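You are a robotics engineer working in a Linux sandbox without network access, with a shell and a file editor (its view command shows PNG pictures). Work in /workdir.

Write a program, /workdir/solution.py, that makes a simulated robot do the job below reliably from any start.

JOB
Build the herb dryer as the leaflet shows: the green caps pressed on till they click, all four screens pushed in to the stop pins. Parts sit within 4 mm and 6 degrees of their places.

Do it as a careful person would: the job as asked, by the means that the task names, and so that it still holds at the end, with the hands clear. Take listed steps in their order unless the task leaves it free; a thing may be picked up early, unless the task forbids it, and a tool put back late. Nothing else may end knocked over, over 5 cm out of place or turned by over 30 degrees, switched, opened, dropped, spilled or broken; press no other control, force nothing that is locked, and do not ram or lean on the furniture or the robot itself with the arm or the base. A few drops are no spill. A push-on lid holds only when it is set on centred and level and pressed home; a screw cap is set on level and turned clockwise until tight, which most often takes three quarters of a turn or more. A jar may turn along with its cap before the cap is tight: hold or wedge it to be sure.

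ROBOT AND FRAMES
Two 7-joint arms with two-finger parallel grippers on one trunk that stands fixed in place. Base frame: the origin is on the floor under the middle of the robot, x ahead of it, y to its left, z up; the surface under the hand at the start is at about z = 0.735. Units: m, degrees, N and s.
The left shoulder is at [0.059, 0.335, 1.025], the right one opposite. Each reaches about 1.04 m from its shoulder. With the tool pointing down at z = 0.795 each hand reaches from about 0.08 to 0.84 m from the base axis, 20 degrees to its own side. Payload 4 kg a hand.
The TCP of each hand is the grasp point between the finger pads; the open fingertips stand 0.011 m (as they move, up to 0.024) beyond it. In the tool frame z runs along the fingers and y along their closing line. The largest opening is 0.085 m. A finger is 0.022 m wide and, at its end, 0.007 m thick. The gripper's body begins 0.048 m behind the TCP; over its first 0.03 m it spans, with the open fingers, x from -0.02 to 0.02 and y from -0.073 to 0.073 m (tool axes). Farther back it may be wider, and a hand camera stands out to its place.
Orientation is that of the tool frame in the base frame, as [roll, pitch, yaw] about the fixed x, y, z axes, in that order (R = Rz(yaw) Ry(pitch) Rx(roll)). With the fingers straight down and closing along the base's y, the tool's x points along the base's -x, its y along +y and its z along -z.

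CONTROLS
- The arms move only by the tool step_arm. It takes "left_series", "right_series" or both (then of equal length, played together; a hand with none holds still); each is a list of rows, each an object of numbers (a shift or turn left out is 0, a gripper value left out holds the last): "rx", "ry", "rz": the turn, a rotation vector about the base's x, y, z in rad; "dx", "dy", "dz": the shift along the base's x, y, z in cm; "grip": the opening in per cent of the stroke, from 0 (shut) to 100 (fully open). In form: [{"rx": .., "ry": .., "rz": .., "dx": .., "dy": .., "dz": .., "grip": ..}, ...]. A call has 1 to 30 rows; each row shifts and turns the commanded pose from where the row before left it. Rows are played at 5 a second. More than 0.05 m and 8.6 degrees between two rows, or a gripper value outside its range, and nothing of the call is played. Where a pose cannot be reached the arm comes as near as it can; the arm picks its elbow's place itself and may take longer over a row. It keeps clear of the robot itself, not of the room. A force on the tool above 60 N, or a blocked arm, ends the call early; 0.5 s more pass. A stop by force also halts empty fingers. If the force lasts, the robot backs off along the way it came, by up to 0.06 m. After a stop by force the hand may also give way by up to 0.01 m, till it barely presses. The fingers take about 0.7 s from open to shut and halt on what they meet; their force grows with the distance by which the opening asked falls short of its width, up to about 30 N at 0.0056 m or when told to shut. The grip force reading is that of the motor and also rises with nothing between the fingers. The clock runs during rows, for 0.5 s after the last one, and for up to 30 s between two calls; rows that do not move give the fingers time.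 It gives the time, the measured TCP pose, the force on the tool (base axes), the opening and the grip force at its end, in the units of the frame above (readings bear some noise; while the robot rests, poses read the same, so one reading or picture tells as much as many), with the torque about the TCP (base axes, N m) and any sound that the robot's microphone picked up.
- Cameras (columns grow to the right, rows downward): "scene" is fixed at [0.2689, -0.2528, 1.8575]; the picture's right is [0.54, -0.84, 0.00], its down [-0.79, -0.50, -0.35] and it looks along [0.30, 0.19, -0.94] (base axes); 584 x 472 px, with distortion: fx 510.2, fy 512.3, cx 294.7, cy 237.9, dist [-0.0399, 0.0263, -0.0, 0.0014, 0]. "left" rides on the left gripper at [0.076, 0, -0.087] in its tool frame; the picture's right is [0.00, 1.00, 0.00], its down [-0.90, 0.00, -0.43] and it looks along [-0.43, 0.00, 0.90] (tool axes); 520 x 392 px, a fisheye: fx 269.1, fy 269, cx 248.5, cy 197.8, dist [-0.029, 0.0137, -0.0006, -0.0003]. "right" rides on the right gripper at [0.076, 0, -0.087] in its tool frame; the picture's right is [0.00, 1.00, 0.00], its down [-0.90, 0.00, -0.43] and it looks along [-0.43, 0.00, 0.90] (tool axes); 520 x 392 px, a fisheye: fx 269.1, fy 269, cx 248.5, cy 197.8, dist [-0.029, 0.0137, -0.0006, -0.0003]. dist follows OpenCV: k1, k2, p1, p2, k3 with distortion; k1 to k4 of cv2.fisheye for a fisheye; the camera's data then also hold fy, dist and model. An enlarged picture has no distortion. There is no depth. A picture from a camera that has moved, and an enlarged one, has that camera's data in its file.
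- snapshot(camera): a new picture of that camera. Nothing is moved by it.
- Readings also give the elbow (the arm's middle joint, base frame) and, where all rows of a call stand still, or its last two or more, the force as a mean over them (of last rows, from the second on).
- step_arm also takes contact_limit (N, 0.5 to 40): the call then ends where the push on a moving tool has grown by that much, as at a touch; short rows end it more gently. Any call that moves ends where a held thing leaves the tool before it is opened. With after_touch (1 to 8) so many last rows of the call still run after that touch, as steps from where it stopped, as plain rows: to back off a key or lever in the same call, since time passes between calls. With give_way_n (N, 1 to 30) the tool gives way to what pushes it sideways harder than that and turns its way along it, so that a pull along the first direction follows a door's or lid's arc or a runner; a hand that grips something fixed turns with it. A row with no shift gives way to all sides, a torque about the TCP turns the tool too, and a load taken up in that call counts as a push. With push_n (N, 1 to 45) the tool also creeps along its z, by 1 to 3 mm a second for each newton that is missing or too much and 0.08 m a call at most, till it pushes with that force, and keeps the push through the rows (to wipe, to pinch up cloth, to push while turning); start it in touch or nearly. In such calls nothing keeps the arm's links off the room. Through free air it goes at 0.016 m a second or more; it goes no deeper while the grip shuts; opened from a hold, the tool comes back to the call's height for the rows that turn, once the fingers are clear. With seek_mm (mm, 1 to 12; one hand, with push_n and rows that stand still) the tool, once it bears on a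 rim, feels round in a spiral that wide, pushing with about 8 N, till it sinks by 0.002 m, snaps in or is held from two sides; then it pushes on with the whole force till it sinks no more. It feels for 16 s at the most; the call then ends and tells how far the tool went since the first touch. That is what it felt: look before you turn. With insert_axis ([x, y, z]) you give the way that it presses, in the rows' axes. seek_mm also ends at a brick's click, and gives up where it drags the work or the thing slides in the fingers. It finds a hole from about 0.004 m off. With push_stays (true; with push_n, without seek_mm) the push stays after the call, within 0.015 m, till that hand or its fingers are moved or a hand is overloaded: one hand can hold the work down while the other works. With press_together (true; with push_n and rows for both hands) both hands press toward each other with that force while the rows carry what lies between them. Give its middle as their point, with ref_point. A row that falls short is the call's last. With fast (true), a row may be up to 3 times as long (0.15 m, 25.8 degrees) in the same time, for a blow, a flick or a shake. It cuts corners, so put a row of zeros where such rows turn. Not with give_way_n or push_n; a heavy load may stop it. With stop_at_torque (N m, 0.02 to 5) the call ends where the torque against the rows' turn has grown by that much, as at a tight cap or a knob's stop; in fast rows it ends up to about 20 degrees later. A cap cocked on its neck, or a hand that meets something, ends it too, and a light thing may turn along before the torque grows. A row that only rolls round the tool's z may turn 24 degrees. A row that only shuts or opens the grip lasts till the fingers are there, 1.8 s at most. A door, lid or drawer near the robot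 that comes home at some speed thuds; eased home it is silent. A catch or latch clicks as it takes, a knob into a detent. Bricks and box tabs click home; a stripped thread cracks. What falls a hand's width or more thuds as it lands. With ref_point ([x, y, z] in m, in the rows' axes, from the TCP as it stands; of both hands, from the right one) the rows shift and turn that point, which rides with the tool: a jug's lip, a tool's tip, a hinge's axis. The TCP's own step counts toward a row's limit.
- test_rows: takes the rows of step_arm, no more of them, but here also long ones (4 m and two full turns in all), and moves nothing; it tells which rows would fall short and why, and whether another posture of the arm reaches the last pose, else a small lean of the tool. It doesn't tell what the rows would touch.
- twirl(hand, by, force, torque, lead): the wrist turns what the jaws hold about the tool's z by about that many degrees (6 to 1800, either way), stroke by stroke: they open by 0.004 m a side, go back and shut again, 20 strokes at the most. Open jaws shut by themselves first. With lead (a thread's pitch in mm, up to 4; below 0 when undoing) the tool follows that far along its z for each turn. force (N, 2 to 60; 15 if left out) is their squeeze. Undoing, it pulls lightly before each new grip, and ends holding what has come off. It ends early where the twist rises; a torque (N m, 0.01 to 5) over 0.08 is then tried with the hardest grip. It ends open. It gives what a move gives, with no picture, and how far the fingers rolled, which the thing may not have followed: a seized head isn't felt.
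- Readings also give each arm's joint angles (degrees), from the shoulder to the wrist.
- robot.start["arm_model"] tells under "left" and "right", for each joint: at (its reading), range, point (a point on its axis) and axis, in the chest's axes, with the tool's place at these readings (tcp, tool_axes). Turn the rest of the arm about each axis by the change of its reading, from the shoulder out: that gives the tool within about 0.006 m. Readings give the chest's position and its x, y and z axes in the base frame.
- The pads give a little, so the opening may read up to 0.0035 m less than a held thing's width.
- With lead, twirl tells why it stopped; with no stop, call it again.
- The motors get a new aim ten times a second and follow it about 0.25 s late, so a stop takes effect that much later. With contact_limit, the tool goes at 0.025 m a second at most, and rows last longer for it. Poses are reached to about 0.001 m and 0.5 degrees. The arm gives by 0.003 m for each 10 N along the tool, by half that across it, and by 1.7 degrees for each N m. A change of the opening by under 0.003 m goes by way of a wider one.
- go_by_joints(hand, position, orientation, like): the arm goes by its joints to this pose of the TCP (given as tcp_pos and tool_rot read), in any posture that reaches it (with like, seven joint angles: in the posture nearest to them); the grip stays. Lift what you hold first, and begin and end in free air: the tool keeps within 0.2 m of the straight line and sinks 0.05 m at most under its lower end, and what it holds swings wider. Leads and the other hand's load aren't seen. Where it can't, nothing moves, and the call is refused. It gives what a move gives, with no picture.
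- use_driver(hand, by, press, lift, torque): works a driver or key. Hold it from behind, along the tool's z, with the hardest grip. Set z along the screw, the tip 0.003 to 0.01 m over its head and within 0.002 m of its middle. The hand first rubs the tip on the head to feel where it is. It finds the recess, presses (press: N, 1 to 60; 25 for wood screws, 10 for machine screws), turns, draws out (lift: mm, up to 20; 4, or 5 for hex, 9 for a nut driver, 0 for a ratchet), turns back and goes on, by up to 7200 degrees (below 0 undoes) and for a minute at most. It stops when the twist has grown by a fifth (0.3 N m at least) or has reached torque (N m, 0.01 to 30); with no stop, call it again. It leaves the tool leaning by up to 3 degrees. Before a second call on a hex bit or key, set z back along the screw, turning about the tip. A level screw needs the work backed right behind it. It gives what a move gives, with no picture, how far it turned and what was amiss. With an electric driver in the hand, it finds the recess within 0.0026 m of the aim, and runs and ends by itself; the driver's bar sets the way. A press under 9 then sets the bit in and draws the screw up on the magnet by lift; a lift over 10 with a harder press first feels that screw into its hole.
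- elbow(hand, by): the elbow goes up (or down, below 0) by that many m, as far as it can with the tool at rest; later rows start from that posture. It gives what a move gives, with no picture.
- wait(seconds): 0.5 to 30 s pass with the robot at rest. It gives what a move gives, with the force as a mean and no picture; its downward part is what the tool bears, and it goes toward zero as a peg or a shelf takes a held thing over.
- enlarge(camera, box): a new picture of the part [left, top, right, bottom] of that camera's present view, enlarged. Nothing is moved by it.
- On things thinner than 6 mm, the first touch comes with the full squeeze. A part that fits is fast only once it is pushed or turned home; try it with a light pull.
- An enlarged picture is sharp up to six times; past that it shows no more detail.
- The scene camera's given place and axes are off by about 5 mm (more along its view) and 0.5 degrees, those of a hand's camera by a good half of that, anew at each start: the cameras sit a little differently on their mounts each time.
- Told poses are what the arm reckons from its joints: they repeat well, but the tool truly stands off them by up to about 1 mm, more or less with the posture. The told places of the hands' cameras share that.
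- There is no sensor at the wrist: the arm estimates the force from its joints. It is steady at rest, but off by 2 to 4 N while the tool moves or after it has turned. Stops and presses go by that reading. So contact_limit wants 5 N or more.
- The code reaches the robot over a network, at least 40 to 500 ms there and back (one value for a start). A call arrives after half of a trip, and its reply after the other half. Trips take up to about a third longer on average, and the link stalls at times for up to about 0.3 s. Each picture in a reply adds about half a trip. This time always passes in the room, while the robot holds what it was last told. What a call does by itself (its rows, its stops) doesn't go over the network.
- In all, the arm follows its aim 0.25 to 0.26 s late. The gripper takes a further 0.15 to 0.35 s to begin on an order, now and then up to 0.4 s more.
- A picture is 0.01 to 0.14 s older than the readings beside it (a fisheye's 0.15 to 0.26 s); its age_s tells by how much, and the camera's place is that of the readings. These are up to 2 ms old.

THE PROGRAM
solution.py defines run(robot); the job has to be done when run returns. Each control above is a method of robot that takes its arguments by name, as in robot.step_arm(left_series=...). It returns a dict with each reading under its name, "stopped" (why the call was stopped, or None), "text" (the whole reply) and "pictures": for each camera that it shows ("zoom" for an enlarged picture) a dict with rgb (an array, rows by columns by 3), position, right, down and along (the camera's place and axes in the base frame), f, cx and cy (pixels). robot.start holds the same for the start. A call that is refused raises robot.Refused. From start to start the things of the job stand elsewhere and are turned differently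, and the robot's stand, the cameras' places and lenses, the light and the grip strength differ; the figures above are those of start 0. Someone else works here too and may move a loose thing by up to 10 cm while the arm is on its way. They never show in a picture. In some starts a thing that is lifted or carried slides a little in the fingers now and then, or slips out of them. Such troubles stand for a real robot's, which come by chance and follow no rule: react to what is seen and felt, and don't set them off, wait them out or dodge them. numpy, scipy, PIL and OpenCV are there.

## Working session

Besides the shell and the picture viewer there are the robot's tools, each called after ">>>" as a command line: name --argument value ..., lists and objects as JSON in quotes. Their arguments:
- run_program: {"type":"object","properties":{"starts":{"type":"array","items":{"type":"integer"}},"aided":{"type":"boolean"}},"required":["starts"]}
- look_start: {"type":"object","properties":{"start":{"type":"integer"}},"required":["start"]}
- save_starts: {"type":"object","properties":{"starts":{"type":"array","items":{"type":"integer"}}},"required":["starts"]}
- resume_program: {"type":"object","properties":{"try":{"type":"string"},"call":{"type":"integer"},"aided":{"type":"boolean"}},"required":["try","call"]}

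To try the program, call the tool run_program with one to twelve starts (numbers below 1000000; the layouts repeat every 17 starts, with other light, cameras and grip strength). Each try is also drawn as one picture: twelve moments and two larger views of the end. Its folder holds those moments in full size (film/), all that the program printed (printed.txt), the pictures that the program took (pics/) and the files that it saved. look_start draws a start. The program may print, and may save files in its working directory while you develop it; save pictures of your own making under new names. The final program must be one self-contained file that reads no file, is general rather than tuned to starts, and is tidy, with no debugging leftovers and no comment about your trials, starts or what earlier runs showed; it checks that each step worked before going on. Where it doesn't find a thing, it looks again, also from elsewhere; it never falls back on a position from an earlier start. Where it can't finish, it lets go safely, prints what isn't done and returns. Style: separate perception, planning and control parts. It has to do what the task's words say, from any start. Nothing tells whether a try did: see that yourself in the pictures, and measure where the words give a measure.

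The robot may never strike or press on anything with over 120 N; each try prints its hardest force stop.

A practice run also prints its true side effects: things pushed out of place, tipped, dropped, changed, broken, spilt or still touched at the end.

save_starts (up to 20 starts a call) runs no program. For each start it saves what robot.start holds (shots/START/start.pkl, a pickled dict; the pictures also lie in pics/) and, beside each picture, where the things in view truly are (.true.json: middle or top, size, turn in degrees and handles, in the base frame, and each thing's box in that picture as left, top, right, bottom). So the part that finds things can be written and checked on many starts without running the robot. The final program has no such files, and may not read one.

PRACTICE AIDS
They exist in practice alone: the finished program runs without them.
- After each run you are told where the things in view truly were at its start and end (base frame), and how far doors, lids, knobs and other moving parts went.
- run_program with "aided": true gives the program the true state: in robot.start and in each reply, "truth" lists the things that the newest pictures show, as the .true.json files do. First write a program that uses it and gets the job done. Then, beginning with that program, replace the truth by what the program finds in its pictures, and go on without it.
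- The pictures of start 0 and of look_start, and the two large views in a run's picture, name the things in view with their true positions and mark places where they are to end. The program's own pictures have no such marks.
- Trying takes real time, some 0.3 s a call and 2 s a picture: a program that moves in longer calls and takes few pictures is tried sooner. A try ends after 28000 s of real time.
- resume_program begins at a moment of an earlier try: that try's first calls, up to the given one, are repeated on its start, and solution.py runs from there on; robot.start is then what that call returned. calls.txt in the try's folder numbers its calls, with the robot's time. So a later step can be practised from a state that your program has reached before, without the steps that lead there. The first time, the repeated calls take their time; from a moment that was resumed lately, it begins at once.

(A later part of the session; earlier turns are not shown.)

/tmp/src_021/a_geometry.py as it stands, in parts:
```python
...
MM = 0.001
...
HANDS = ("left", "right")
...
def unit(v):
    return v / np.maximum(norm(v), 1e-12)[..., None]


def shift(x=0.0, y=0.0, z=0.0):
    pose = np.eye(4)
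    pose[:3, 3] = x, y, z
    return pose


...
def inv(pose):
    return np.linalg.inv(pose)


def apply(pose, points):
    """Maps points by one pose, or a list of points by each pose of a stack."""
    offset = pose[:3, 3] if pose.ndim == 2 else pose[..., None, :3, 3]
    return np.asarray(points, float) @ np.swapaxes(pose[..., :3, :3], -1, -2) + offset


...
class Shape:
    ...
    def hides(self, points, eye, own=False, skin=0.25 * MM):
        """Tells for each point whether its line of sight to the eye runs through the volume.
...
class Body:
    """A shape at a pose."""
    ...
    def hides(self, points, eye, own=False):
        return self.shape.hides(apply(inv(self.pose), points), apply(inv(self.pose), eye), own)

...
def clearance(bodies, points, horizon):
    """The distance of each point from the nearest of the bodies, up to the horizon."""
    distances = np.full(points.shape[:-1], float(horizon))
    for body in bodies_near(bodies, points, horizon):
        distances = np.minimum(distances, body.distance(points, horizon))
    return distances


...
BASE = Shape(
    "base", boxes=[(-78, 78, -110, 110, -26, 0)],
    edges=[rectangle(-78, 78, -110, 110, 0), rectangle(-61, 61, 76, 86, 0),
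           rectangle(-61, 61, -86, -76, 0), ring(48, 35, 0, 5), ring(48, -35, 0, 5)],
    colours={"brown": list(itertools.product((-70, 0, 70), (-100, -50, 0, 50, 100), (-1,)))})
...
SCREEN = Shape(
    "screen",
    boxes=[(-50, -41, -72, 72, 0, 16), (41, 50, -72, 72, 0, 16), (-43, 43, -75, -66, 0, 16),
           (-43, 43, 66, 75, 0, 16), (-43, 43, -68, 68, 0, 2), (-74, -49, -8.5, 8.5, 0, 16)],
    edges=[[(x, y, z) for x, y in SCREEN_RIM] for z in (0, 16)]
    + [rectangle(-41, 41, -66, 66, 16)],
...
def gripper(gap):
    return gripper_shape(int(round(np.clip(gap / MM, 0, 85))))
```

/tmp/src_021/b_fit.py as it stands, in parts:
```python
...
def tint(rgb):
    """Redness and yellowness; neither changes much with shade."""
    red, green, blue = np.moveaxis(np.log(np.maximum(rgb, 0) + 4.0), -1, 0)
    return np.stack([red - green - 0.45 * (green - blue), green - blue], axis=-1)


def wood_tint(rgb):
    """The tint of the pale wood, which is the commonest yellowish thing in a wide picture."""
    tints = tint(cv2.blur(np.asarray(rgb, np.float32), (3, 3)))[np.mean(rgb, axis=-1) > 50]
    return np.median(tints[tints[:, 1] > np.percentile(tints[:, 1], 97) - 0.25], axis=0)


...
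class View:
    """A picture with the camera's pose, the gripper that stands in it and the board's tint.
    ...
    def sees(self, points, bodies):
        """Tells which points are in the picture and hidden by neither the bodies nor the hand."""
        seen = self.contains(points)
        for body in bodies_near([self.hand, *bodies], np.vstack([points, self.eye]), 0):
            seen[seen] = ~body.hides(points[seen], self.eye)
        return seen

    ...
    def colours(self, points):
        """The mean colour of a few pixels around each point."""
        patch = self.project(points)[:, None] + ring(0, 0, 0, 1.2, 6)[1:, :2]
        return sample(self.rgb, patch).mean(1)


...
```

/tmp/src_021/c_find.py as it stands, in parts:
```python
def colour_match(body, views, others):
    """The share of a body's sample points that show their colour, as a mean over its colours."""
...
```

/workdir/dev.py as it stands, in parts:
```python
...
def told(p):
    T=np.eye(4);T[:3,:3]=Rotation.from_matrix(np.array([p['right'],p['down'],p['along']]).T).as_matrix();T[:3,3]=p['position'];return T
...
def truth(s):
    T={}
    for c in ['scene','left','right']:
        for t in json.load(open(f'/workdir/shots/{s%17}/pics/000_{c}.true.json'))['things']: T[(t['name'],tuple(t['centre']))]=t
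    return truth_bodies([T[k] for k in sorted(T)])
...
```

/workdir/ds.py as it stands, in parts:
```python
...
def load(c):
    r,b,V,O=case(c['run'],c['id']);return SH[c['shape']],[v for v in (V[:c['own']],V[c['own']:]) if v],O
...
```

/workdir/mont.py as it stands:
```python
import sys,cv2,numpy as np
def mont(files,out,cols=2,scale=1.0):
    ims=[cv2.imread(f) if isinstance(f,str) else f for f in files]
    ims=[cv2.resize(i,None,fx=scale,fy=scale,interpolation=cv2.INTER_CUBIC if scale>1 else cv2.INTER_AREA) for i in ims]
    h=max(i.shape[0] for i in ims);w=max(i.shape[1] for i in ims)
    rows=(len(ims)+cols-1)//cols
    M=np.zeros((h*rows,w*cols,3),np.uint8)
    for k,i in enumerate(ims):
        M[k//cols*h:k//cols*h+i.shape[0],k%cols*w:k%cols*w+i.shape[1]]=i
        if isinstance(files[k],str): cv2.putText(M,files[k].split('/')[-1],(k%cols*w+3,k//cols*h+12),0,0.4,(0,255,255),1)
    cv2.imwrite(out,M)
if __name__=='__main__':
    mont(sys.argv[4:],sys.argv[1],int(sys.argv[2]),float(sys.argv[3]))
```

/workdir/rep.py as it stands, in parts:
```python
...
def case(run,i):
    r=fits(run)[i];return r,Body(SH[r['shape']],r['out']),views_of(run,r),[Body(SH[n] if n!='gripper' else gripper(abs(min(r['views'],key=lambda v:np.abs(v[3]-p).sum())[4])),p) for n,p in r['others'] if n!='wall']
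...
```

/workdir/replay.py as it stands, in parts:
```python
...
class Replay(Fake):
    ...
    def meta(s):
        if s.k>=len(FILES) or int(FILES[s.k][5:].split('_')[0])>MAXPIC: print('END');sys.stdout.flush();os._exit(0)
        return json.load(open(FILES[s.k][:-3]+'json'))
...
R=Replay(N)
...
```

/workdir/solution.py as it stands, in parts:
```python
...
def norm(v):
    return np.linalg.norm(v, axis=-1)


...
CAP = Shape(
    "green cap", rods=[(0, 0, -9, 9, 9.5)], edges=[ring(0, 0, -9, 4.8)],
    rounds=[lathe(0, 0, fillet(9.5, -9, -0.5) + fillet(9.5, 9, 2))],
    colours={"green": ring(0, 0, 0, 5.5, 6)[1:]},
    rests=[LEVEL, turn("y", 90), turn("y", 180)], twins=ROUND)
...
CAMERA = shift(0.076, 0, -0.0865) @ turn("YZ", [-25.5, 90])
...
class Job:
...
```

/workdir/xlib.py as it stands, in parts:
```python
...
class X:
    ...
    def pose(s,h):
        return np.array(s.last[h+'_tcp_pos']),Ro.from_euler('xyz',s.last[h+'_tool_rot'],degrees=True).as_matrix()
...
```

```bash
cd /workdir && grep -E "fit #" runs/021_start53/log.txt | sed -n 13,60p | cut -c1-150; P=runs/021_start53/pics; python3 mont.py /tmp/o.png 3 1 $P/000_right.png $P/051_right.png $P/055_right.png $P/000_left.png $P/064_left.png $P/091_right.png
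```

```text
[51 99s]     fit #13 leaflet s0.81 (883.8 74.6 741.9)(-0.0 31.9 -3.8) d(9.7 0.7 -10.3)(0.1 1.9 -0.7)
[51 99s]     fit #14 leaflet s0.81 (883.9 74.6 741.8)(-0.0 31.8 -3.8) d(7.7 -15.3 -10.3)(0.1 1.8 -0.7)
[51 99s]     fit #15 leaflet s0.81 (883.8 74.6 741.9)(-0.1 31.9 -3.8) d(9.7 16.7 -10.3)(0.1 1.9 -0.7)
[51 99s]     fit #16 base s0.76 (668.9 13.5 769.4)(0.0 -0.0 0.0) d(-1.0 -2.7 0.2)(0.0 -0.0 0.1)
[51 99s]     fit #17 base s0.78 (668.8 13.4 769.5)(0.0 -0.0 0.0) d(-0.1 -0.1 0.2)(0.0 -0.0 0.0)
[51 99s]     fit #18 side frame s0.57 (677.8 -324.7 744.0)(-1.3 0.4 -0.1) d(-1.1 1.3 0.7)(-1.3 0.4 -0.0)
[51 99s]     fit #19 side frame s0.56 (678.7 352.9 743.6)(-0.7 -0.4 179.8) d(-0.7 -4.4 0.3)(0.7 0.4 -0.1)
[51 99s]     fit #20 stop pin s0.86 (563.7 -324.1 744.2)(0.5 -0.5 -0.1) d(-1.6 -1.3 1.0)(0.5 -0.5 -0.0)
[51 99s]     fit #21 stop pin s0.62 (564.6 355.4 743.9)(-0.3 0.9 -0.0) d(0.9 -0.4 0.7)(-0.3 0.9 0.0)
[51 99s]     fit #22 screen s0.85 (726.6 217.1 744.4)(-0.4 -0.2 -60.8) d(0.3 -0.9 1.2)(-0.4 0.3 -0.7)
[51 99s]     fit #23 screen s0.91 (544.5 228.6 743.9)(-0.6 -0.0 -0.3) d(0.1 0.1 0.7)(-0.6 -0.0 -0.2)
[51 99s]     fit #24 screen s0.75 (710.8 -196.7 745.5)(0.5 -0.2 97.9) d(4.5 -1.1 2.3)(0.1 0.5 1.9)
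[51 99s]     fit #25 top rail s0.85 (449.8 3.2 747.8)(0.2 -6.7 179.8) d(1.9 0.9 7.6)(-0.1 6.7 -0.2)
[51 99s]     fit #26 top rail s0.85 (494.1 14.3 751.8)(-0.5 0.3 0.1) d(1.0 -1.4 2.6)(-0.5 0.3 0.1)
[51 99s]     fit #27 green cap s0.79 (702.4 -374.9 756.0)(0.1 -0.1 -0.1) d(1.1 -0.9 3.8)(0.1 -0.1 -0.0)
[51 99s]     fit #28 green cap s1.00 (619.8 -475.8 744.1)(-0.2 0.1 -0.1) d(0.5 -1.9 0.9)(-0.2 0.1 -0.0)
[51 99s]     fit #29 green cap s0.99 (666.8 503.5 742.6)(0.5 -0.2 -0.0) d(0.7 -0.5 -0.7)(0.5 -0.2 0.0)
[51 99s]     fit #30 green cap s0.86 (706.7 466.0 742.7)(-0.2 -0.4 -0.0) d(2.7 -0.0 -0.5)(-0.2 -0.4 -0.0)
[70 127s]     fit #31 base s0.71 (669.4 13.9 769.4)(-0.1 0.0 0.0) d(-0.4 -2.3 0.2)(-0.1 0.0 0.1)
[70 127s]     fit #32 base s0.75 (669.4 13.8 769.6)(-0.1 0.1 0.0) d(-0.0 -0.1 0.2)(-0.0 0.0 -0.0)
[70 127s]     fit #33 side frame s0.56 (678.0 -324.4 744.1)(-1.3 0.5 -0.1) d(0.3 0.3 0.1)(0.0 0.1 -0.0)
[70 127s]     fit #34 side frame s0.54 (679.1 353.2 743.7)(-0.9 -0.2 -179.9) d(0.1 0.1 0.1)(0.1 -0.2 0.3)
[70 127s]     fit #35 stop pin s0.90 (563.2 -322.7 744.8)(1.4 -0.2 -0.1) d(-0.2 0.1 0.6)(0.8 0.2 -0.0)
[70 127s]     fit #36 stop pin s0.68 (564.3 353.2 744.8)(-1.2 1.0 0.1) d(-0.0 -0.7 0.8)(-0.9 0.1 0.1)
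[70 127s]     fit #37 screen s0.83 (727.2 217.8 744.3)(-0.2 0.1 -60.5) d(0.6 0.6 -0.1)(0.4 0.0 0.3)
[70 127s]     fit #38 screen s0.83 (544.8 228.6 743.4)(-0.5 -0.1 -0.2) d(0.3 0.0 -0.5)(0.2 -0.0 0.1)
[70 127s]     fit #39 screen s0.75 (711.3 -195.9 745.3)(0.7 -0.5 98.1) d(0.6 0.7 -0.3)(0.3 0.3 0.2)
[70 127s]     fit #40 top rail s0.84 (449.4 2.3 747.3)(-0.3 -7.3 179.8) d(-0.4 -1.0 -0.6)(0.4 0.7 0.0)
[70 127s]     fit #41 top rail s0.78 (494.2 13.7 751.5)(-0.2 -0.9 -0.1) d(0.1 -0.6 -0.2)(0.3 -1.2 -0.1)
[70 127s]     fit #42 green cap s0.70 (702.4 -374.9 755.9)(0.5 -0.2 -0.1) d(-0.0 0.0 -0.1)(0.4 -0.1 0.0)
[70 127s]     fit #43 green cap s1.00 (619.9 -476.0 744.4)(-0.4 0.2 -0.1) d(0.1 -0.2 0.3)(-0.2 0.1 -0.0)
[70 127s]     fit #44 green cap s0.95 (666.8 503.7 743.1)(1.0 -0.3 -0.0) d(0.0 0.2 0.5)(0.5 -0.1 -0.0)
[70 127s]     fit #45 green cap s0.75 (706.7 466.0 742.9)(0.4 -1.1 -0.0) d(-0.1 0.0 0.2)(0.5 -0.6 0.0)
[70 127s]     fit #46 side frame s0.56 (677.9 -324.5 744.0)(-1.3 0.5 -0.2) d(-0.7 1.5 0.6)(-1.3 0.6 -0.1)
[70 127s]     fit #47 side frame s0.26 (668.6 -70.3 751.7)(1.5 -2.2 1.3) d(-4.8 -7.9 0.5)(1.5 -2.2 1.3)
[70 127s]     fit #48 side frame s0.21 (667.4 -65.5 767.5)(0.2 1.7 0.7) d(0.2 -0.9 -1.7)(0.2 1.7 0.8)
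[80 146s]     fit #49 side frame s0.82 (679.4 355.9 744.5)(-1.3 -0.2 179.8) d(0.2 2.0 0.8)(0.4 -0.1 -0.3)
[97 175s]     fit #50 base s0.79 (668.6 13.4 769.4)(-0.0 -0.0 0.1) d(-1.3 -2.8 0.2)(-0.0 -0.0 0.2)
[97 175s]     fit #51 base s0.82 (668.5 13.3 769.6)(-0.0 -0.0 0.1) d(-0.1 -0.1 0.2)(-0.0 -0.0 0.0)
[97 175s]     fit #52 side frame s0.57 (678.6 352.8 743.6)(-0.7 -0.4 179.8) d(-0.4 -2.1 -0.9)(-0.6 0.2 0.1)
[97 175s]     fit #53 stop pin s0.88 (563.4 -322.6 744.9)(1.0 -0.4 -0.1) d(-0.2 0.7 0.1)(-0.4 -0.2 -0.0)
[97 175s]     fit #54 stop pin s0.63 (564.2 352.7 744.6)(-1.0 0.9 0.1) d(-0.3 -0.7 -0.2)(0.1 -0.1 0.1)
[97 175s]     fit #55 screen s0.83 (726.3 217.0 744.5)(-0.4 -0.1 -60.8) d(-0.8 -0.7 0.2)(-0.3 0.1 -0.3)
[97 175s]     fit #56 screen s0.91 (544.2 228.5 743.7)(-0.7 0.1 -0.2) d(-0.5 -0.1 0.4)(-0.3 0.2 -0.1)
[97 175s]     fit #57 screen s0.71 (710.6 -196.8 745.7)(0.5 -0.1 97.9) d(-0.8 -0.9 0.4)(-0.4 -0.2 -0.2)
[97 175s]     fit #58 top rail s0.85 (449.7 3.3 749.1)(-0.3 -7.7 179.7) d(0.3 1.1 1.9)(0.0 0.4 -0.1)
[97 175s]     fit #59 top rail s0.81 (494.2 14.3 752.0)(-0.6 -2.0 -0.1) d(-0.0 0.7 0.5)(-0.4 -1.0 -0.0)
[97 175s]     fit #60 green cap s0.73 (702.3 -375.1 756.8)(0.5 -0.3 -0.1) d(-0.1 -0.3 0.9)(0.0 -0.1 0.0)
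```

View /tmp/o.png

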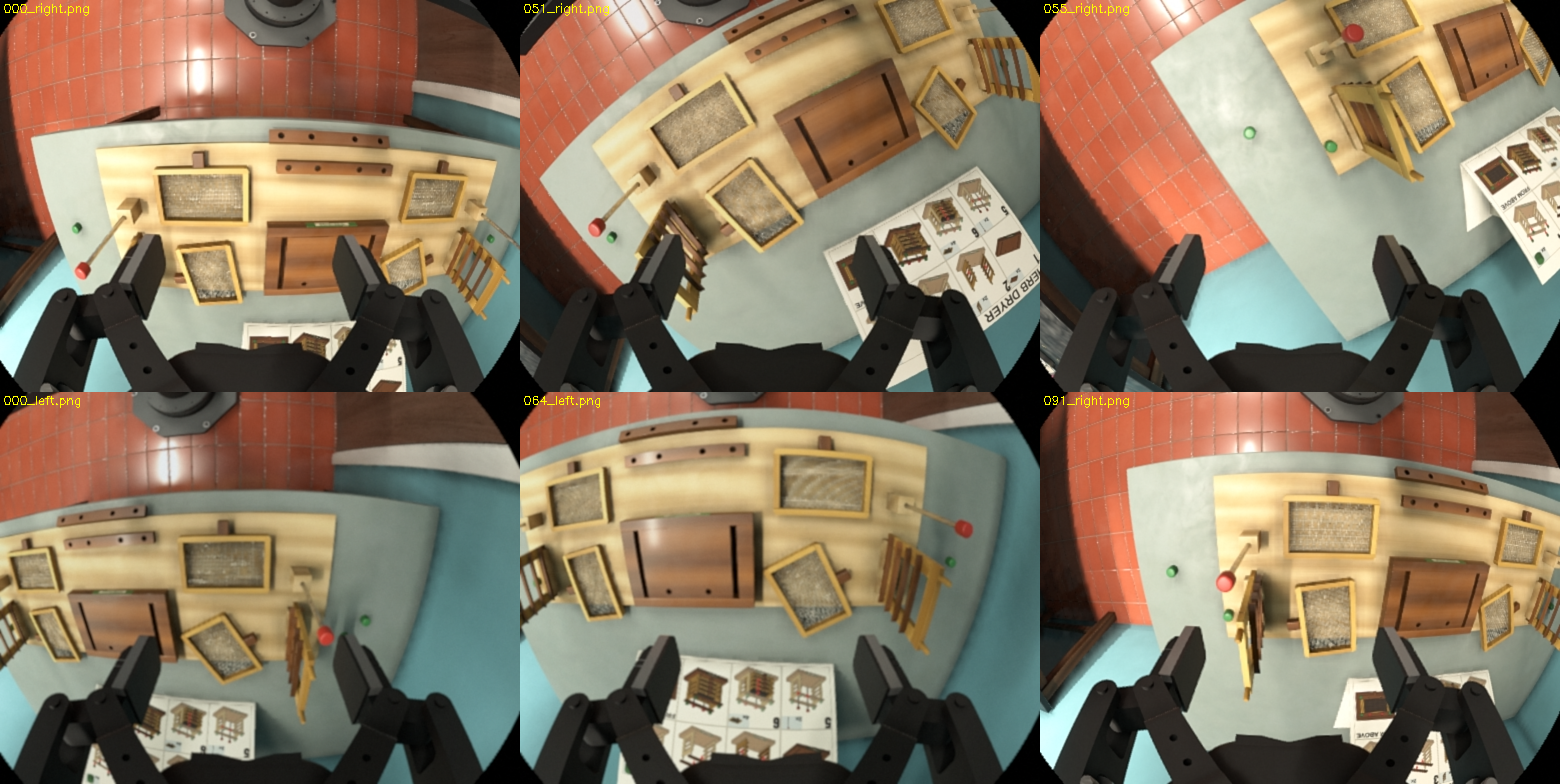

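```bash
cd /workdir && cat > t42.py <<'E'
from rep import *
run='021_start53'
def show(b,V,O):
    print(b.shape.name,colour_match(b,V,O))
    for name,pts in b.shape.colours.items():
        P=apply(b.pose,pts)
        for v in V:
            seen=v.sees(P,O)&~b.hides(P+16*MM*unit(v.eye-P),v.eye)
            print(' ',name,v.tag,v.board_tint.round(2),(tint(v.colours(P))-v.board_tint)[seen].round(2).tolist()[:6].__repr__()[:0],' '.join(f'({a:.2f},{c:.2f})' for a,c in (tint(v.colours(P))-v.board_tint)[seen]), v.colours(P)[seen][:1].round())
r,b,V,O=case(run,18);show(b,V,O)
show(Body(SCREEN,shift(0.544,-0.200,0.744)),V,O)
show(Body(BASE,shift(0.669,0.014,0.7695)),V,[])
E
python3 t42.py; cat t37.py; ls runs | tr '\n' ' '
```

```text
side frame 0.6642857142857144
  yellow 038_right [0.06 0.38]  (0.09,-0.04) (-0.14,0.32) [[74. 54. 37.]]
  yellow 041_right [0.06 0.38]  (-0.15,0.23) (-0.16,0.23) (-0.16,0.23) (-0.18,0.21) (-0.14,0.21) (-0.15,0.20) (-0.16,0.23) [[169. 140.  74.]]
  yellow 048_left [-0.01  0.34]  (-0.03,0.44) (-0.06,0.44) (-0.06,0.41) (-0.04,0.38) (-0.07,0.37) [[87. 63. 27.]]
  yellow 051_left [-0.01  0.34]   []
  brown 038_right [0.06 0.38]  (0.06,-0.14) [[162. 128. 100.]]
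  brown 041_right [0.06 0.38]  (0.13,0.15) (0.10,0.16) [[114.  73.  42.]]
  brown 048_left [-0.01  0.34]  (-0.03,0.30) (-0.01,-0.17) [[82. 63. 31.]]
  brown 051_left [-0.01  0.34]   []
screen 0.5080645161290323
  yellow 038_right [0.06 0.38]  (-0.13,-0.07) (-0.13,-0.05) (-0.12,-0.01) (-0.13,0.04) (-0.07,-0.02) (-0.08,-0.01) (-0.08,0.03) (-0.10,0.07) (-0.04,0.01) (-0.16,0.03) (-0.04,-0.01) (-0.14,0.04) [[237. 220. 160.]]
  yellow 041_right [0.06 0.38]  (-0.08,0.24) (-0.10,0.23) (-0.11,0.26) (-0.13,0.24) (-0.09,0.27) (0.06,0.02) (-0.14,0.21) [[158. 121.  63.]]
  yellow 048_left [-0.01  0.34]  (-0.05,0.09) (-0.05,0.08) (-0.05,0.05) (-0.06,0.06) (-0.02,0.13) (-0.02,0.09) (-0.03,0.08) (-0.03,0.06) (-0.03,0.43) (-0.05,0.34) (-0.02,0.39) (-0.04,0.33) [[217. 189. 121.]]
  yellow 051_left [-0.01  0.34]   []
  brown 038_right [0.06 0.38]  (0.07,-0.19) [[172. 138. 113.]]
  brown 041_right [0.06 0.38]   []
  brown 048_left [-0.01  0.34]  (0.14,-0.02) [[92. 69. 49.]]
  brown 051_left [-0.01  0.34]   []
base 0.9833333333333333
  brown 038_right [0.06 0.38]  (0.12,-0.07) (0.14,-0.03) (0.15,0.05) (0.15,0.01) (0.10,-0.08) (0.12,0.08) (0.15,0.03) (0.15,0.12) (0.14,0.18) (0.13,0.14) (0.14,0.06) (0.13,0.11) (0.15,0.18) (0.15,0.22) (0.14,0.11) [[146. 104.  75.]]
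  brown 041_right [0.06 0.38]  (0.14,-0.00) (0.14,0.00) (0.15,0.03) (0.15,0.04) (0.13,0.01) (0.12,0.13) (0.14,0.02) (0.15,0.05) (0.16,0.05) (0.13,0.12) (0.13,0.12) (0.13,0.14) (0.14,0.14) (0.14,0.15) (0.12,0.09) [[146. 100.  67.]]
  brown 048_left [-0.01  0.34]  (0.10,-0.16) (0.02,-0.24) (0.10,-0.14) (0.14,-0.10) (0.17,-0.07) (0.13,-0.07) (0.13,-0.11) (0.16,-0.08) (0.18,-0.04) (0.18,0.08) (0.14,-0.03) (0.16,0.02) (0.18,0.07) (0.19,0.10) (0.19,0.10) [[167. 139. 116.]]
  brown 051_left [-0.01  0.34]  (0.13,-0.10) (0.14,-0.12) (0.13,-0.12) (0.12,-0.14) (0.10,-0.16) (0.15,-0.02) (0.15,-0.10) (0.15,-0.10) (0.14,-0.13) (0.13,-0.10) (0.15,-0.03) (0.14,-0.04) (0.14,-0.06) (0.13,-0.08) (0.11,-0.12) [[141. 112.  88.]]
from rep import *
import dev,os
for run in [['018_start29'],['018_start19','018_start38','018_start25','018_start23','018_start32']][int(sys.argv[1])]:
    F=fits(run);calls=sorted({r['call'] for r in F.values() if len(r['views'])>=4 and r['views'][0][1]['model']=='fisheye'})
    for k in calls[:5]:
        i=next(i for i,r in F.items() if r['call']==k and r['shape']!='leaflet')
        try: r,b,V,O=case(run,i)
        except KeyError: continue
        w=Workplace([o for o in O if o.shape is BASE][0].pose);w.fitted=sorted([o for o in O if o.shape in KIT and norm((o.middle-w.base.middle)[:2])<.11],key=lambda o:[FRAME,RAIL,CAP,PIN,SCREEN].index(o.shape));S=[]
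        def fb(*a):
            x=fit_body(*a)
            if a[3][0]<.0011: S.append((f'\n   @{x.pose[0,3]*1000:.1f},{x.pose[1,3]*1000:.1f},{heading(x.pose[:,0]):.1f} ' if a[0].shape is BASE else '')+f'{x.support:.2f}')
            return x
        dev.fit_body=fb;p=w.base.pose;w.find_dryer(V);print(run,k,len(V),len(w.fitted),(p[:2,3]*1000).round(1),(w.base.pose[:2,3]*1000).round(1),*S,flush=True)
002_start0 003_start0 004_start0 005_start0 006_start0 007_start0 007_start1 007_start10 007_start6 008_start0 008_start10 008_start6 009_start0 009_start12 009_start6 010_start0 010_start2 010_start6 010_start8 011_start6 012_start6 013_start6 014_start6 015_start0 015_start13 015_start2 015_start5 015_start7 015_start8 016_start17 016_start18 016_start19 016_start20 016_start21 016_start22 016_start25 016_start26 016_start28 016_start30 016_start31 016_start33 017_start20 018_start19 018_start20 018_start23 018_start24 018_start25 018_start27 018_start29 018_start30 018_start32 018_start38 018_start43 018_start50 019_start19 019_start23 019_start29 019_start34 019_start35 019_start37 019_start38 019_start39 019_start44 019_start45 019_start48 019_start49 020_start17 020_start18 020_start20 020_start21 020_start22 020_start23 020_start24 020_start27 020_start28 020_start30 020_start32 020_start33 021_start51 021_start52 021_start53 021_start54 021_start55 021_start56 021_start57 021_start58 021_start59 021_start60 021_start61 021_start62 
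```

```bash
cd /workdir && cat > replay_hook.py <<'E'
_ins=Job.insert
def ins(s,arm,step,reach):
    w=_ins(s,arm,step,reach)
    if step.shape is CAP and norm(np.array(R.meta()['position'])-(arm.pose@CAMERA)[:3,3])>0.025: arm.sounds.append('snap')
    return w
Job.insert=ins
E
export OMP_NUM_THREADS=1 OPENBLAS_NUM_THREADS=1; mkdir -p runs/x21_start53; cd runs/x21_start53; ln -sf ../021_start53/{pics,calls.txt,solution.py} .; cd ../..; (nohup python3 replay.py x21_start53 > /tmp/r53.txt 2>&1 &)
P=runs/021_start53/pics; python3 mont.py /tmp/o.png 5 0.6 $(for n in 1007 1049 1052 1055 1058 1063 1065 1068 1071 1075 1077 1085 1087 1093 1097 1102 1130 1133 1143 1146; do echo $P/${n}_zoom.png; done)
```

```text
(no output)
```

View /tmp/o.png

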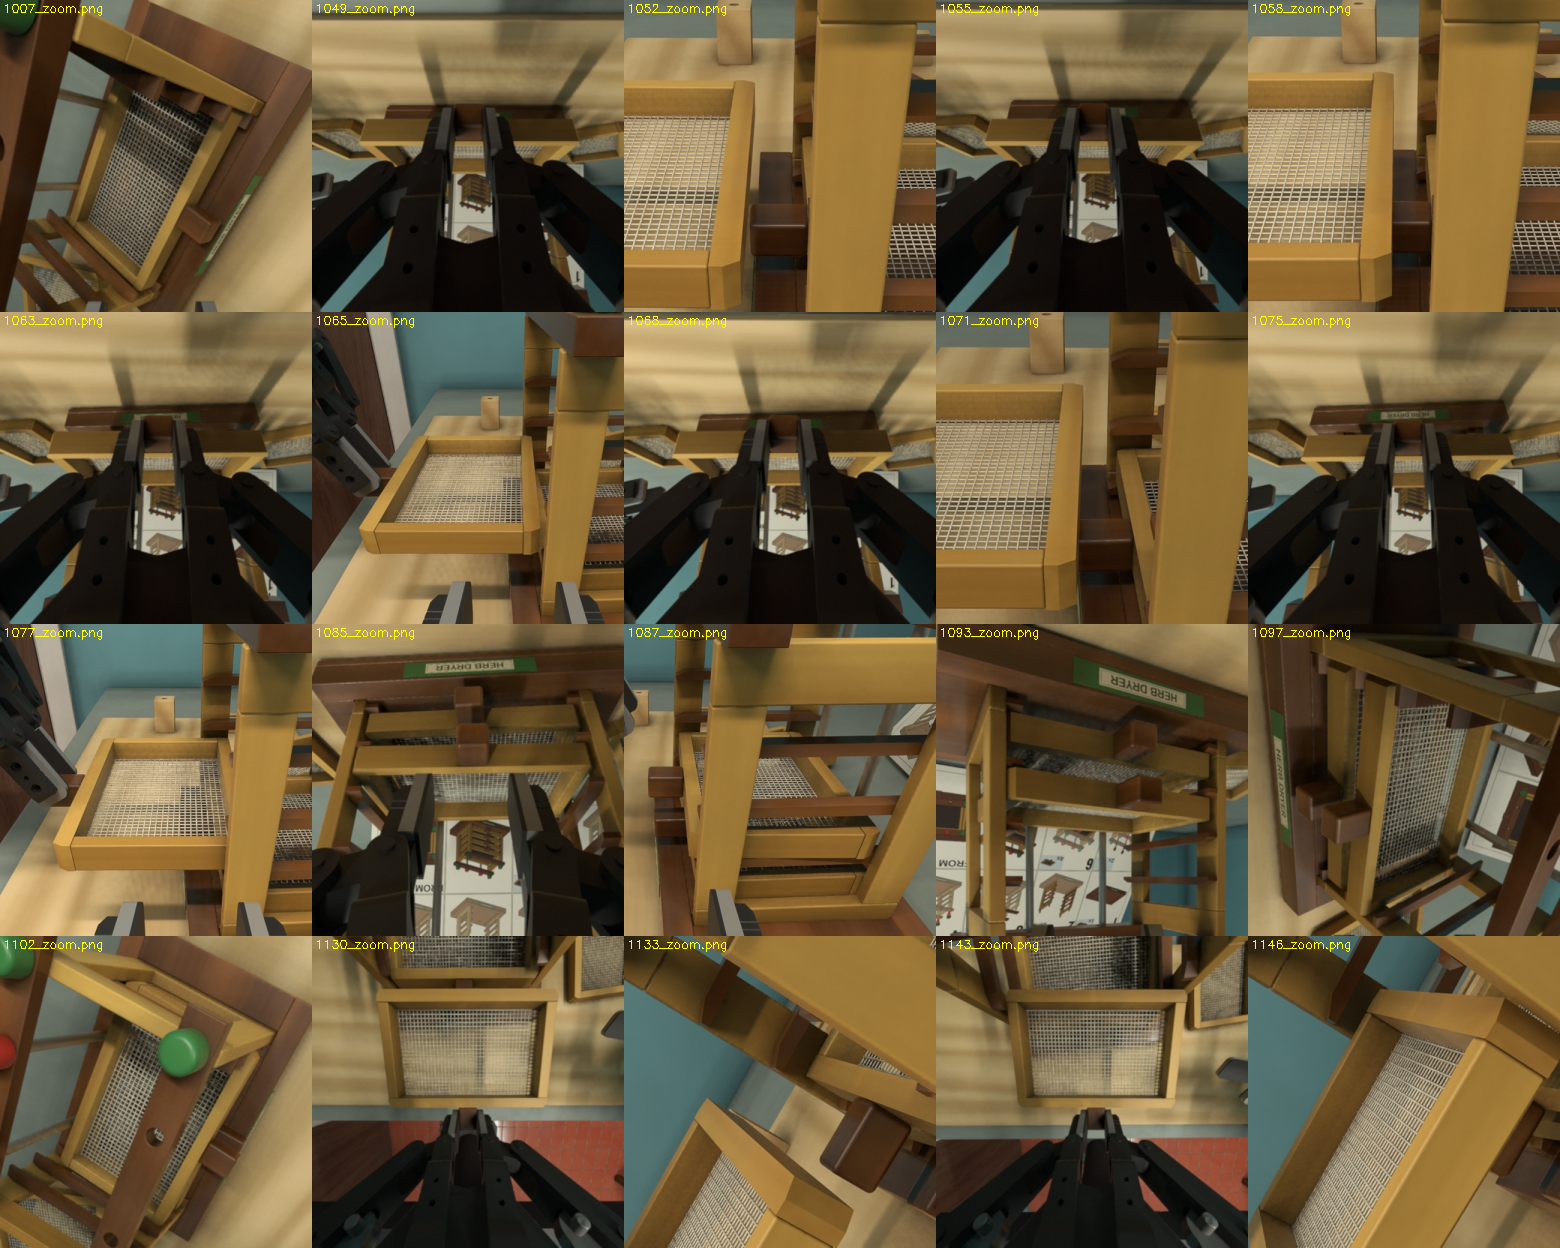

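```bash
cd /workdir && cat > t43.py <<'E'
from dev import *
seen=set()
def wood2(rgb):
    tints = tint(cv2.blur(np.asarray(rgb, np.float32), (3, 3)))[np.mean(rgb, axis=-1) > 50]
    top=np.percentile(tints[:,1],97)
    y=tints[tints[:, 1] > top - 0.25]
    y=y[y[:,0]<np.percentile(y[:,0],10)+0.12]
    return np.median(y, axis=0)
for d in sorted(glob.glob('runs/0*_start*')):
    n=int(d.split('start')[1])
    if n in seen: continue
    seen.add(n);Bs=truth(n);o=[]
    for h in HANDS:
        p=json.load(open(f'{d}/pics/000_{h}.json'));p['rgb']=cv2.imread(f'{d}/pics/000_{h}.png')[...,::-1]
        v=View(p,told(p),Body(gripper(0.085),told(p)@inv(CAMERA)),None)
        P=apply(Bs[0].pose,np.array([(x,y,-26) for x in range(-200,85,10) for y in range(-390,391,10)])*MM)
        P=P[v.sees(P,Bs)&(clearance(Bs,P,0.02)>0.01)]
        t=np.median(tint(v.colours(P)),0)
        o.append(f"{h[0]} {t[0]:5.2f} {t[1]:5.2f} lum{np.median(v.colours(P).mean(1)):4.0f} old {(wood_tint(p['rgb'])-t).round(2)!s:14} new {(wood2(p['rgb'])-t).round(2)!s:14}")
    print(n,*o,sep='\t')
E
python3 t43.py
```

```text
0	l  0.04  0.24 lum 143 old [0.01 0.  ]    new [-0.    0.01] 	r  0.01  0.27 lum 124 old [0.02 0.08]    new [-0.    0.07] 
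1	l  0.06  0.34 lum 142 old [0.   0.01]    new [-0.    0.01] 	r  0.02  0.33 lum 152 old [0.02 0.01]    new [0.   0.01]   
10	l  0.00  0.32 lum 188 old [0.01 0.02]    new [-0.    0.02] 	r -0.01  0.32 lum 162 old [0.02 0.06]    new [0.   0.06]   
6	l -0.03  0.27 lum 164 old [0.   0.04]    new [-0.    0.03] 	r  0.00  0.32 lum 160 old [0.03 0.04]    new [0.   0.03]   
12	l -0.02  0.35 lum 138 old [0.   0.01]    new [-0.    0.01] 	r  0.00  0.38 lum 152 old [0.02 0.05]    new [0.   0.04]   
2	l  0.03  0.34 lum 153 old [ 0.05 -0.02]  new [0.   0.01]   	r  0.01  0.36 lum 166 old [0.02 0.06]    new [0.   0.05]   
8	l  0.00  0.32 lum 154 old [0.   0.01]    new [-0.    0.01] 	r -0.05  0.33 lum 153 old [0.02 0.04]    new [0.   0.03]   
13	l  0.01  0.31 lum 141 old [0.   0.01]    new [-0.    0.01] 	r  0.01  0.31 lum 139 old [0.01 0.05]    new [0.   0.04]   
5	l  0.04  0.39 lum 136 old [0.   0.02]    new [-0.    0.02] 	r -0.01  0.32 lum 135 old [0.01 0.03]    new [0.   0.02]   
7	l -0.01  0.31 lum 129 old [0. 0.]        new [-0.    0.01] 	r -0.03  0.31 lum 181 old [0.02 0.02]    new [0.   0.01]   
17	l  0.03  0.26 lum 156 old [ 0.01 -0.01]  new [-0.  0.]     	r  0.01  0.26 lum 154 old [0.03 0.07]    new [0.   0.06]   
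18	l  0.01  0.34 lum 147 old [ 0.01 -0.01]  new [-0.    0.01] 	r  0.01  0.35 lum 130 old [0.02 0.02]    new [0.   0.02]   
19	l  0.01  0.22 lum 187 old [ 0.01 -0.01]  new [0. 0.]       	r  0.02  0.26 lum 179 old [0.03 0.01]    new [0.   0.01]   
20	l  0.01  0.28 lum 145 old [0. 0.]        new [0.   0.01]   	r -0.01  0.27 lum 149 old [0.02 0.01]    new [0.   0.01]   
21	l -0.03  0.33 lum 139 old [0.01 0.  ]    new [-0.    0.01] 	r  0.00  0.37 lum 163 old [0.02 0.03]    new [0.   0.03]   
22	l  0.01  0.32 lum 143 old [0.   0.01]    new [-0.    0.01] 	r  0.04  0.36 lum 136 old [0.02 0.06]    new [0.   0.04]   
25	l  0.00  0.33 lum 133 old [0.   0.01]    new [-0.    0.01] 	r -0.01  0.33 lum 128 old [0.01 0.03]    new [0.   0.02]   
26	l -0.01  0.32 lum 120 old [0. 0.]        new [-0.    0.01] 	r -0.01  0.33 lum 124 old [0.01 0.07]    new [-0.    0.05] 
28	l -0.02  0.32 lum 135 old [0.01 0.  ]    new [-0.    0.01] 	r -0.00  0.31 lum 144 old [0.02 0.04]    new [0.   0.03]   
30	l  0.02  0.31 lum 109 old [ 0.01 -0.02]  new [ 0. -0.]     	r  0.01  0.33 lum 150 old [0.02 0.02]    new [0.   0.02]   
31	l -0.01  0.32 lum 144 old [0.   0.01]    new [-0.    0.01] 	r  0.00  0.29 lum 145 old [0.02 0.02]    new [0.   0.01]   
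33	l -0.02  0.29 lum 150 old [ 0.01 -0.01]  new [0. 0.]       	r -0.00  0.34 lum 120 old [0.01 0.03]    new [0.   0.02]   
23	l -0.02  0.30 lum 131 old [0.   0.01]    new [-0.    0.01] 	r -0.02  0.28 lum 160 old [0.02 0.02]    new [0.   0.01]   
24	l  0.01  0.32 lum 106 old [ 0.01 -0.02]  new [-0. -0.]     	r  0.09  0.36 lum 152 old [0.02 0.07]    new [0.   0.05]   
27	l -0.05  0.29 lum 125 old [0.01 0.  ]    new [-0.  0.]     	r  0.04  0.32 lum 119 old [0.01 0.08]    new [-0.    0.05] 
29	l  0.06  0.35 lum 165 old [0.   0.01]    new [-0.    0.01] 	r -0.03  0.31 lum 173 old [0.01 0.06]    new [0.   0.05]   
32	l -0.01  0.27 lum 145 old [0.01 0.  ]    new [-0.    0.01] 	r  0.00  0.32 lum 150 old [0.01 0.05]    new [0.   0.04]   
38	l -0.01  0.27 lum 145 old [0.01 0.01]    new [-0.    0.02] 	r  0.05  0.33 lum 143 old [0.03 0.11]    new [-0.01  0.1 ] 
43	l -0.01  0.27 lum 170 old [0.   0.01]    new [-0.    0.01] 	r  0.00  0.29 lum 145 old [0.02 0.06]    new [-0.    0.05] 
50	l  0.02  0.26 lum 140 old [0.   0.02]    new [-0.    0.02] 	r  0.02  0.27 lum 136 old [0.01 0.05]    new [0.   0.03]   
34	l  0.03  0.27 lum 123 old [ 0.01 -0.02]  new [-0. -0.]     	r  0.03  0.27 lum 130 old [0.02 0.08]    new [0.   0.06]   
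35	l -0.02  0.32 lum 135 old [0.   0.02]    new [-0.    0.02] 	r -0.01  0.32 lum 157 old [0.02 0.01]    new [0.   0.01]   
37	l -0.01  0.26 lum 126 old [ 0.01 -0.  ]  new [0. 0.]       	r  0.02  0.28 lum 111 old [0.01 0.02]    new [0.   0.02]   
39	l  0.03  0.32 lum 141 old [0.   0.01]    new [-0.    0.01] 	r  0.01  0.32 lum 174 old [0.02 0.03]    new [0.   0.02]   
44	l  0.03  0.33 lum 135 old [ 0.01 -0.  ]  new [0.   0.01]   	r  0.02  0.33 lum 129 old [0.01 0.06]    new [-0.    0.04] 
45	l -0.02  0.30 lum 133 old [0.   0.01]    new [-0.    0.01] 	r -0.01  0.33 lum 137 old [0.01 0.02]    new [-0.    0.02] 
48	l -0.04  0.34 lum 133 old [ 0.01 -0.01]  new [ 0. -0.]     	r -0.00  0.34 lum 126 old [0.01 0.05]    new [-0.    0.03] 
49	l -0.01  0.37 lum 121 old [0.   0.01]    new [-0.    0.01] 	r  0.02  0.39 lum 129 old [0.01 0.03]    new [0.   0.02]   
51	l -0.02  0.30 lum 136 old [ 0.   -0.01]  new [-0.  0.]     	r -0.05  0.30 lum 135 old [0.02 0.02]    new [0.   0.02]   
52	l -0.01  0.28 lum 167 old [0.01 0.  ]    new [0.   0.01]   	r -0.02  0.27 lum 173 old [0.01 0.02]    new [0.   0.02]   
53	l -0.02  0.34 lum 161 old [ 0.02 -0.  ]  new [0.   0.01]   	r -0.00  0.35 lum 186 old [0.07 0.02]    new [0.   0.03]   
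54	l  0.02  0.43 lum 121 old [0.   0.03]    new [-0.    0.03] 	r -0.00  0.36 lum 138 old [0.02 0.05]    new [0.   0.04]   
55	l -0.01  0.26 lum 133 old [0.   0.01]    new [-0.    0.02] 	r  0.04  0.31 lum 147 old [0.03 0.02]    new [0.01 0.02]   
56	l  0.03  0.34 lum 123 old [0.   0.01]    new [-0.    0.01] 	r  0.03  0.32 lum 140 old [0.01 0.06]    new [-0.    0.04] 
57	l  0.04  0.29 lum 161 old [0.01 0.02]    new [0.   0.02]   	r  0.02  0.29 lum 177 old [0.02 0.02]    new [0.   0.01]   
58	l -0.02  0.30 lum 160 old [0.   0.04]    new [-0.    0.04] 	r -0.03  0.29 lum 192 old [0.04 0.1 ]    new [0.   0.09]   
59	l  0.01  0.30 lum 119 old [ 0.01 -0.01]  new [ 0. -0.]     	r  0.04  0.31 lum 129 old [0.02 0.03]    new [0.   0.02]   
60	l -0.04  0.32 lum 123 old [ 0.01 -0.01]  new [ 0. -0.]     	r -0.02  0.33 lum 134 old [0.01 0.03]    new [0.   0.02]   
61	l  0.03  0.30 lum 125 old [0.01 0.  ]    new [0.   0.01]   	r  0.03  0.31 lum 167 old [0.02 0.03]    new [0.   0.02]   
62	l  0.02  0.32 lum 128 old [ 0. -0.]      new [0. 0.]       	r  0.00  0.33 lum 171 old [0.02 0.02]    new [0.   0.02]   
```

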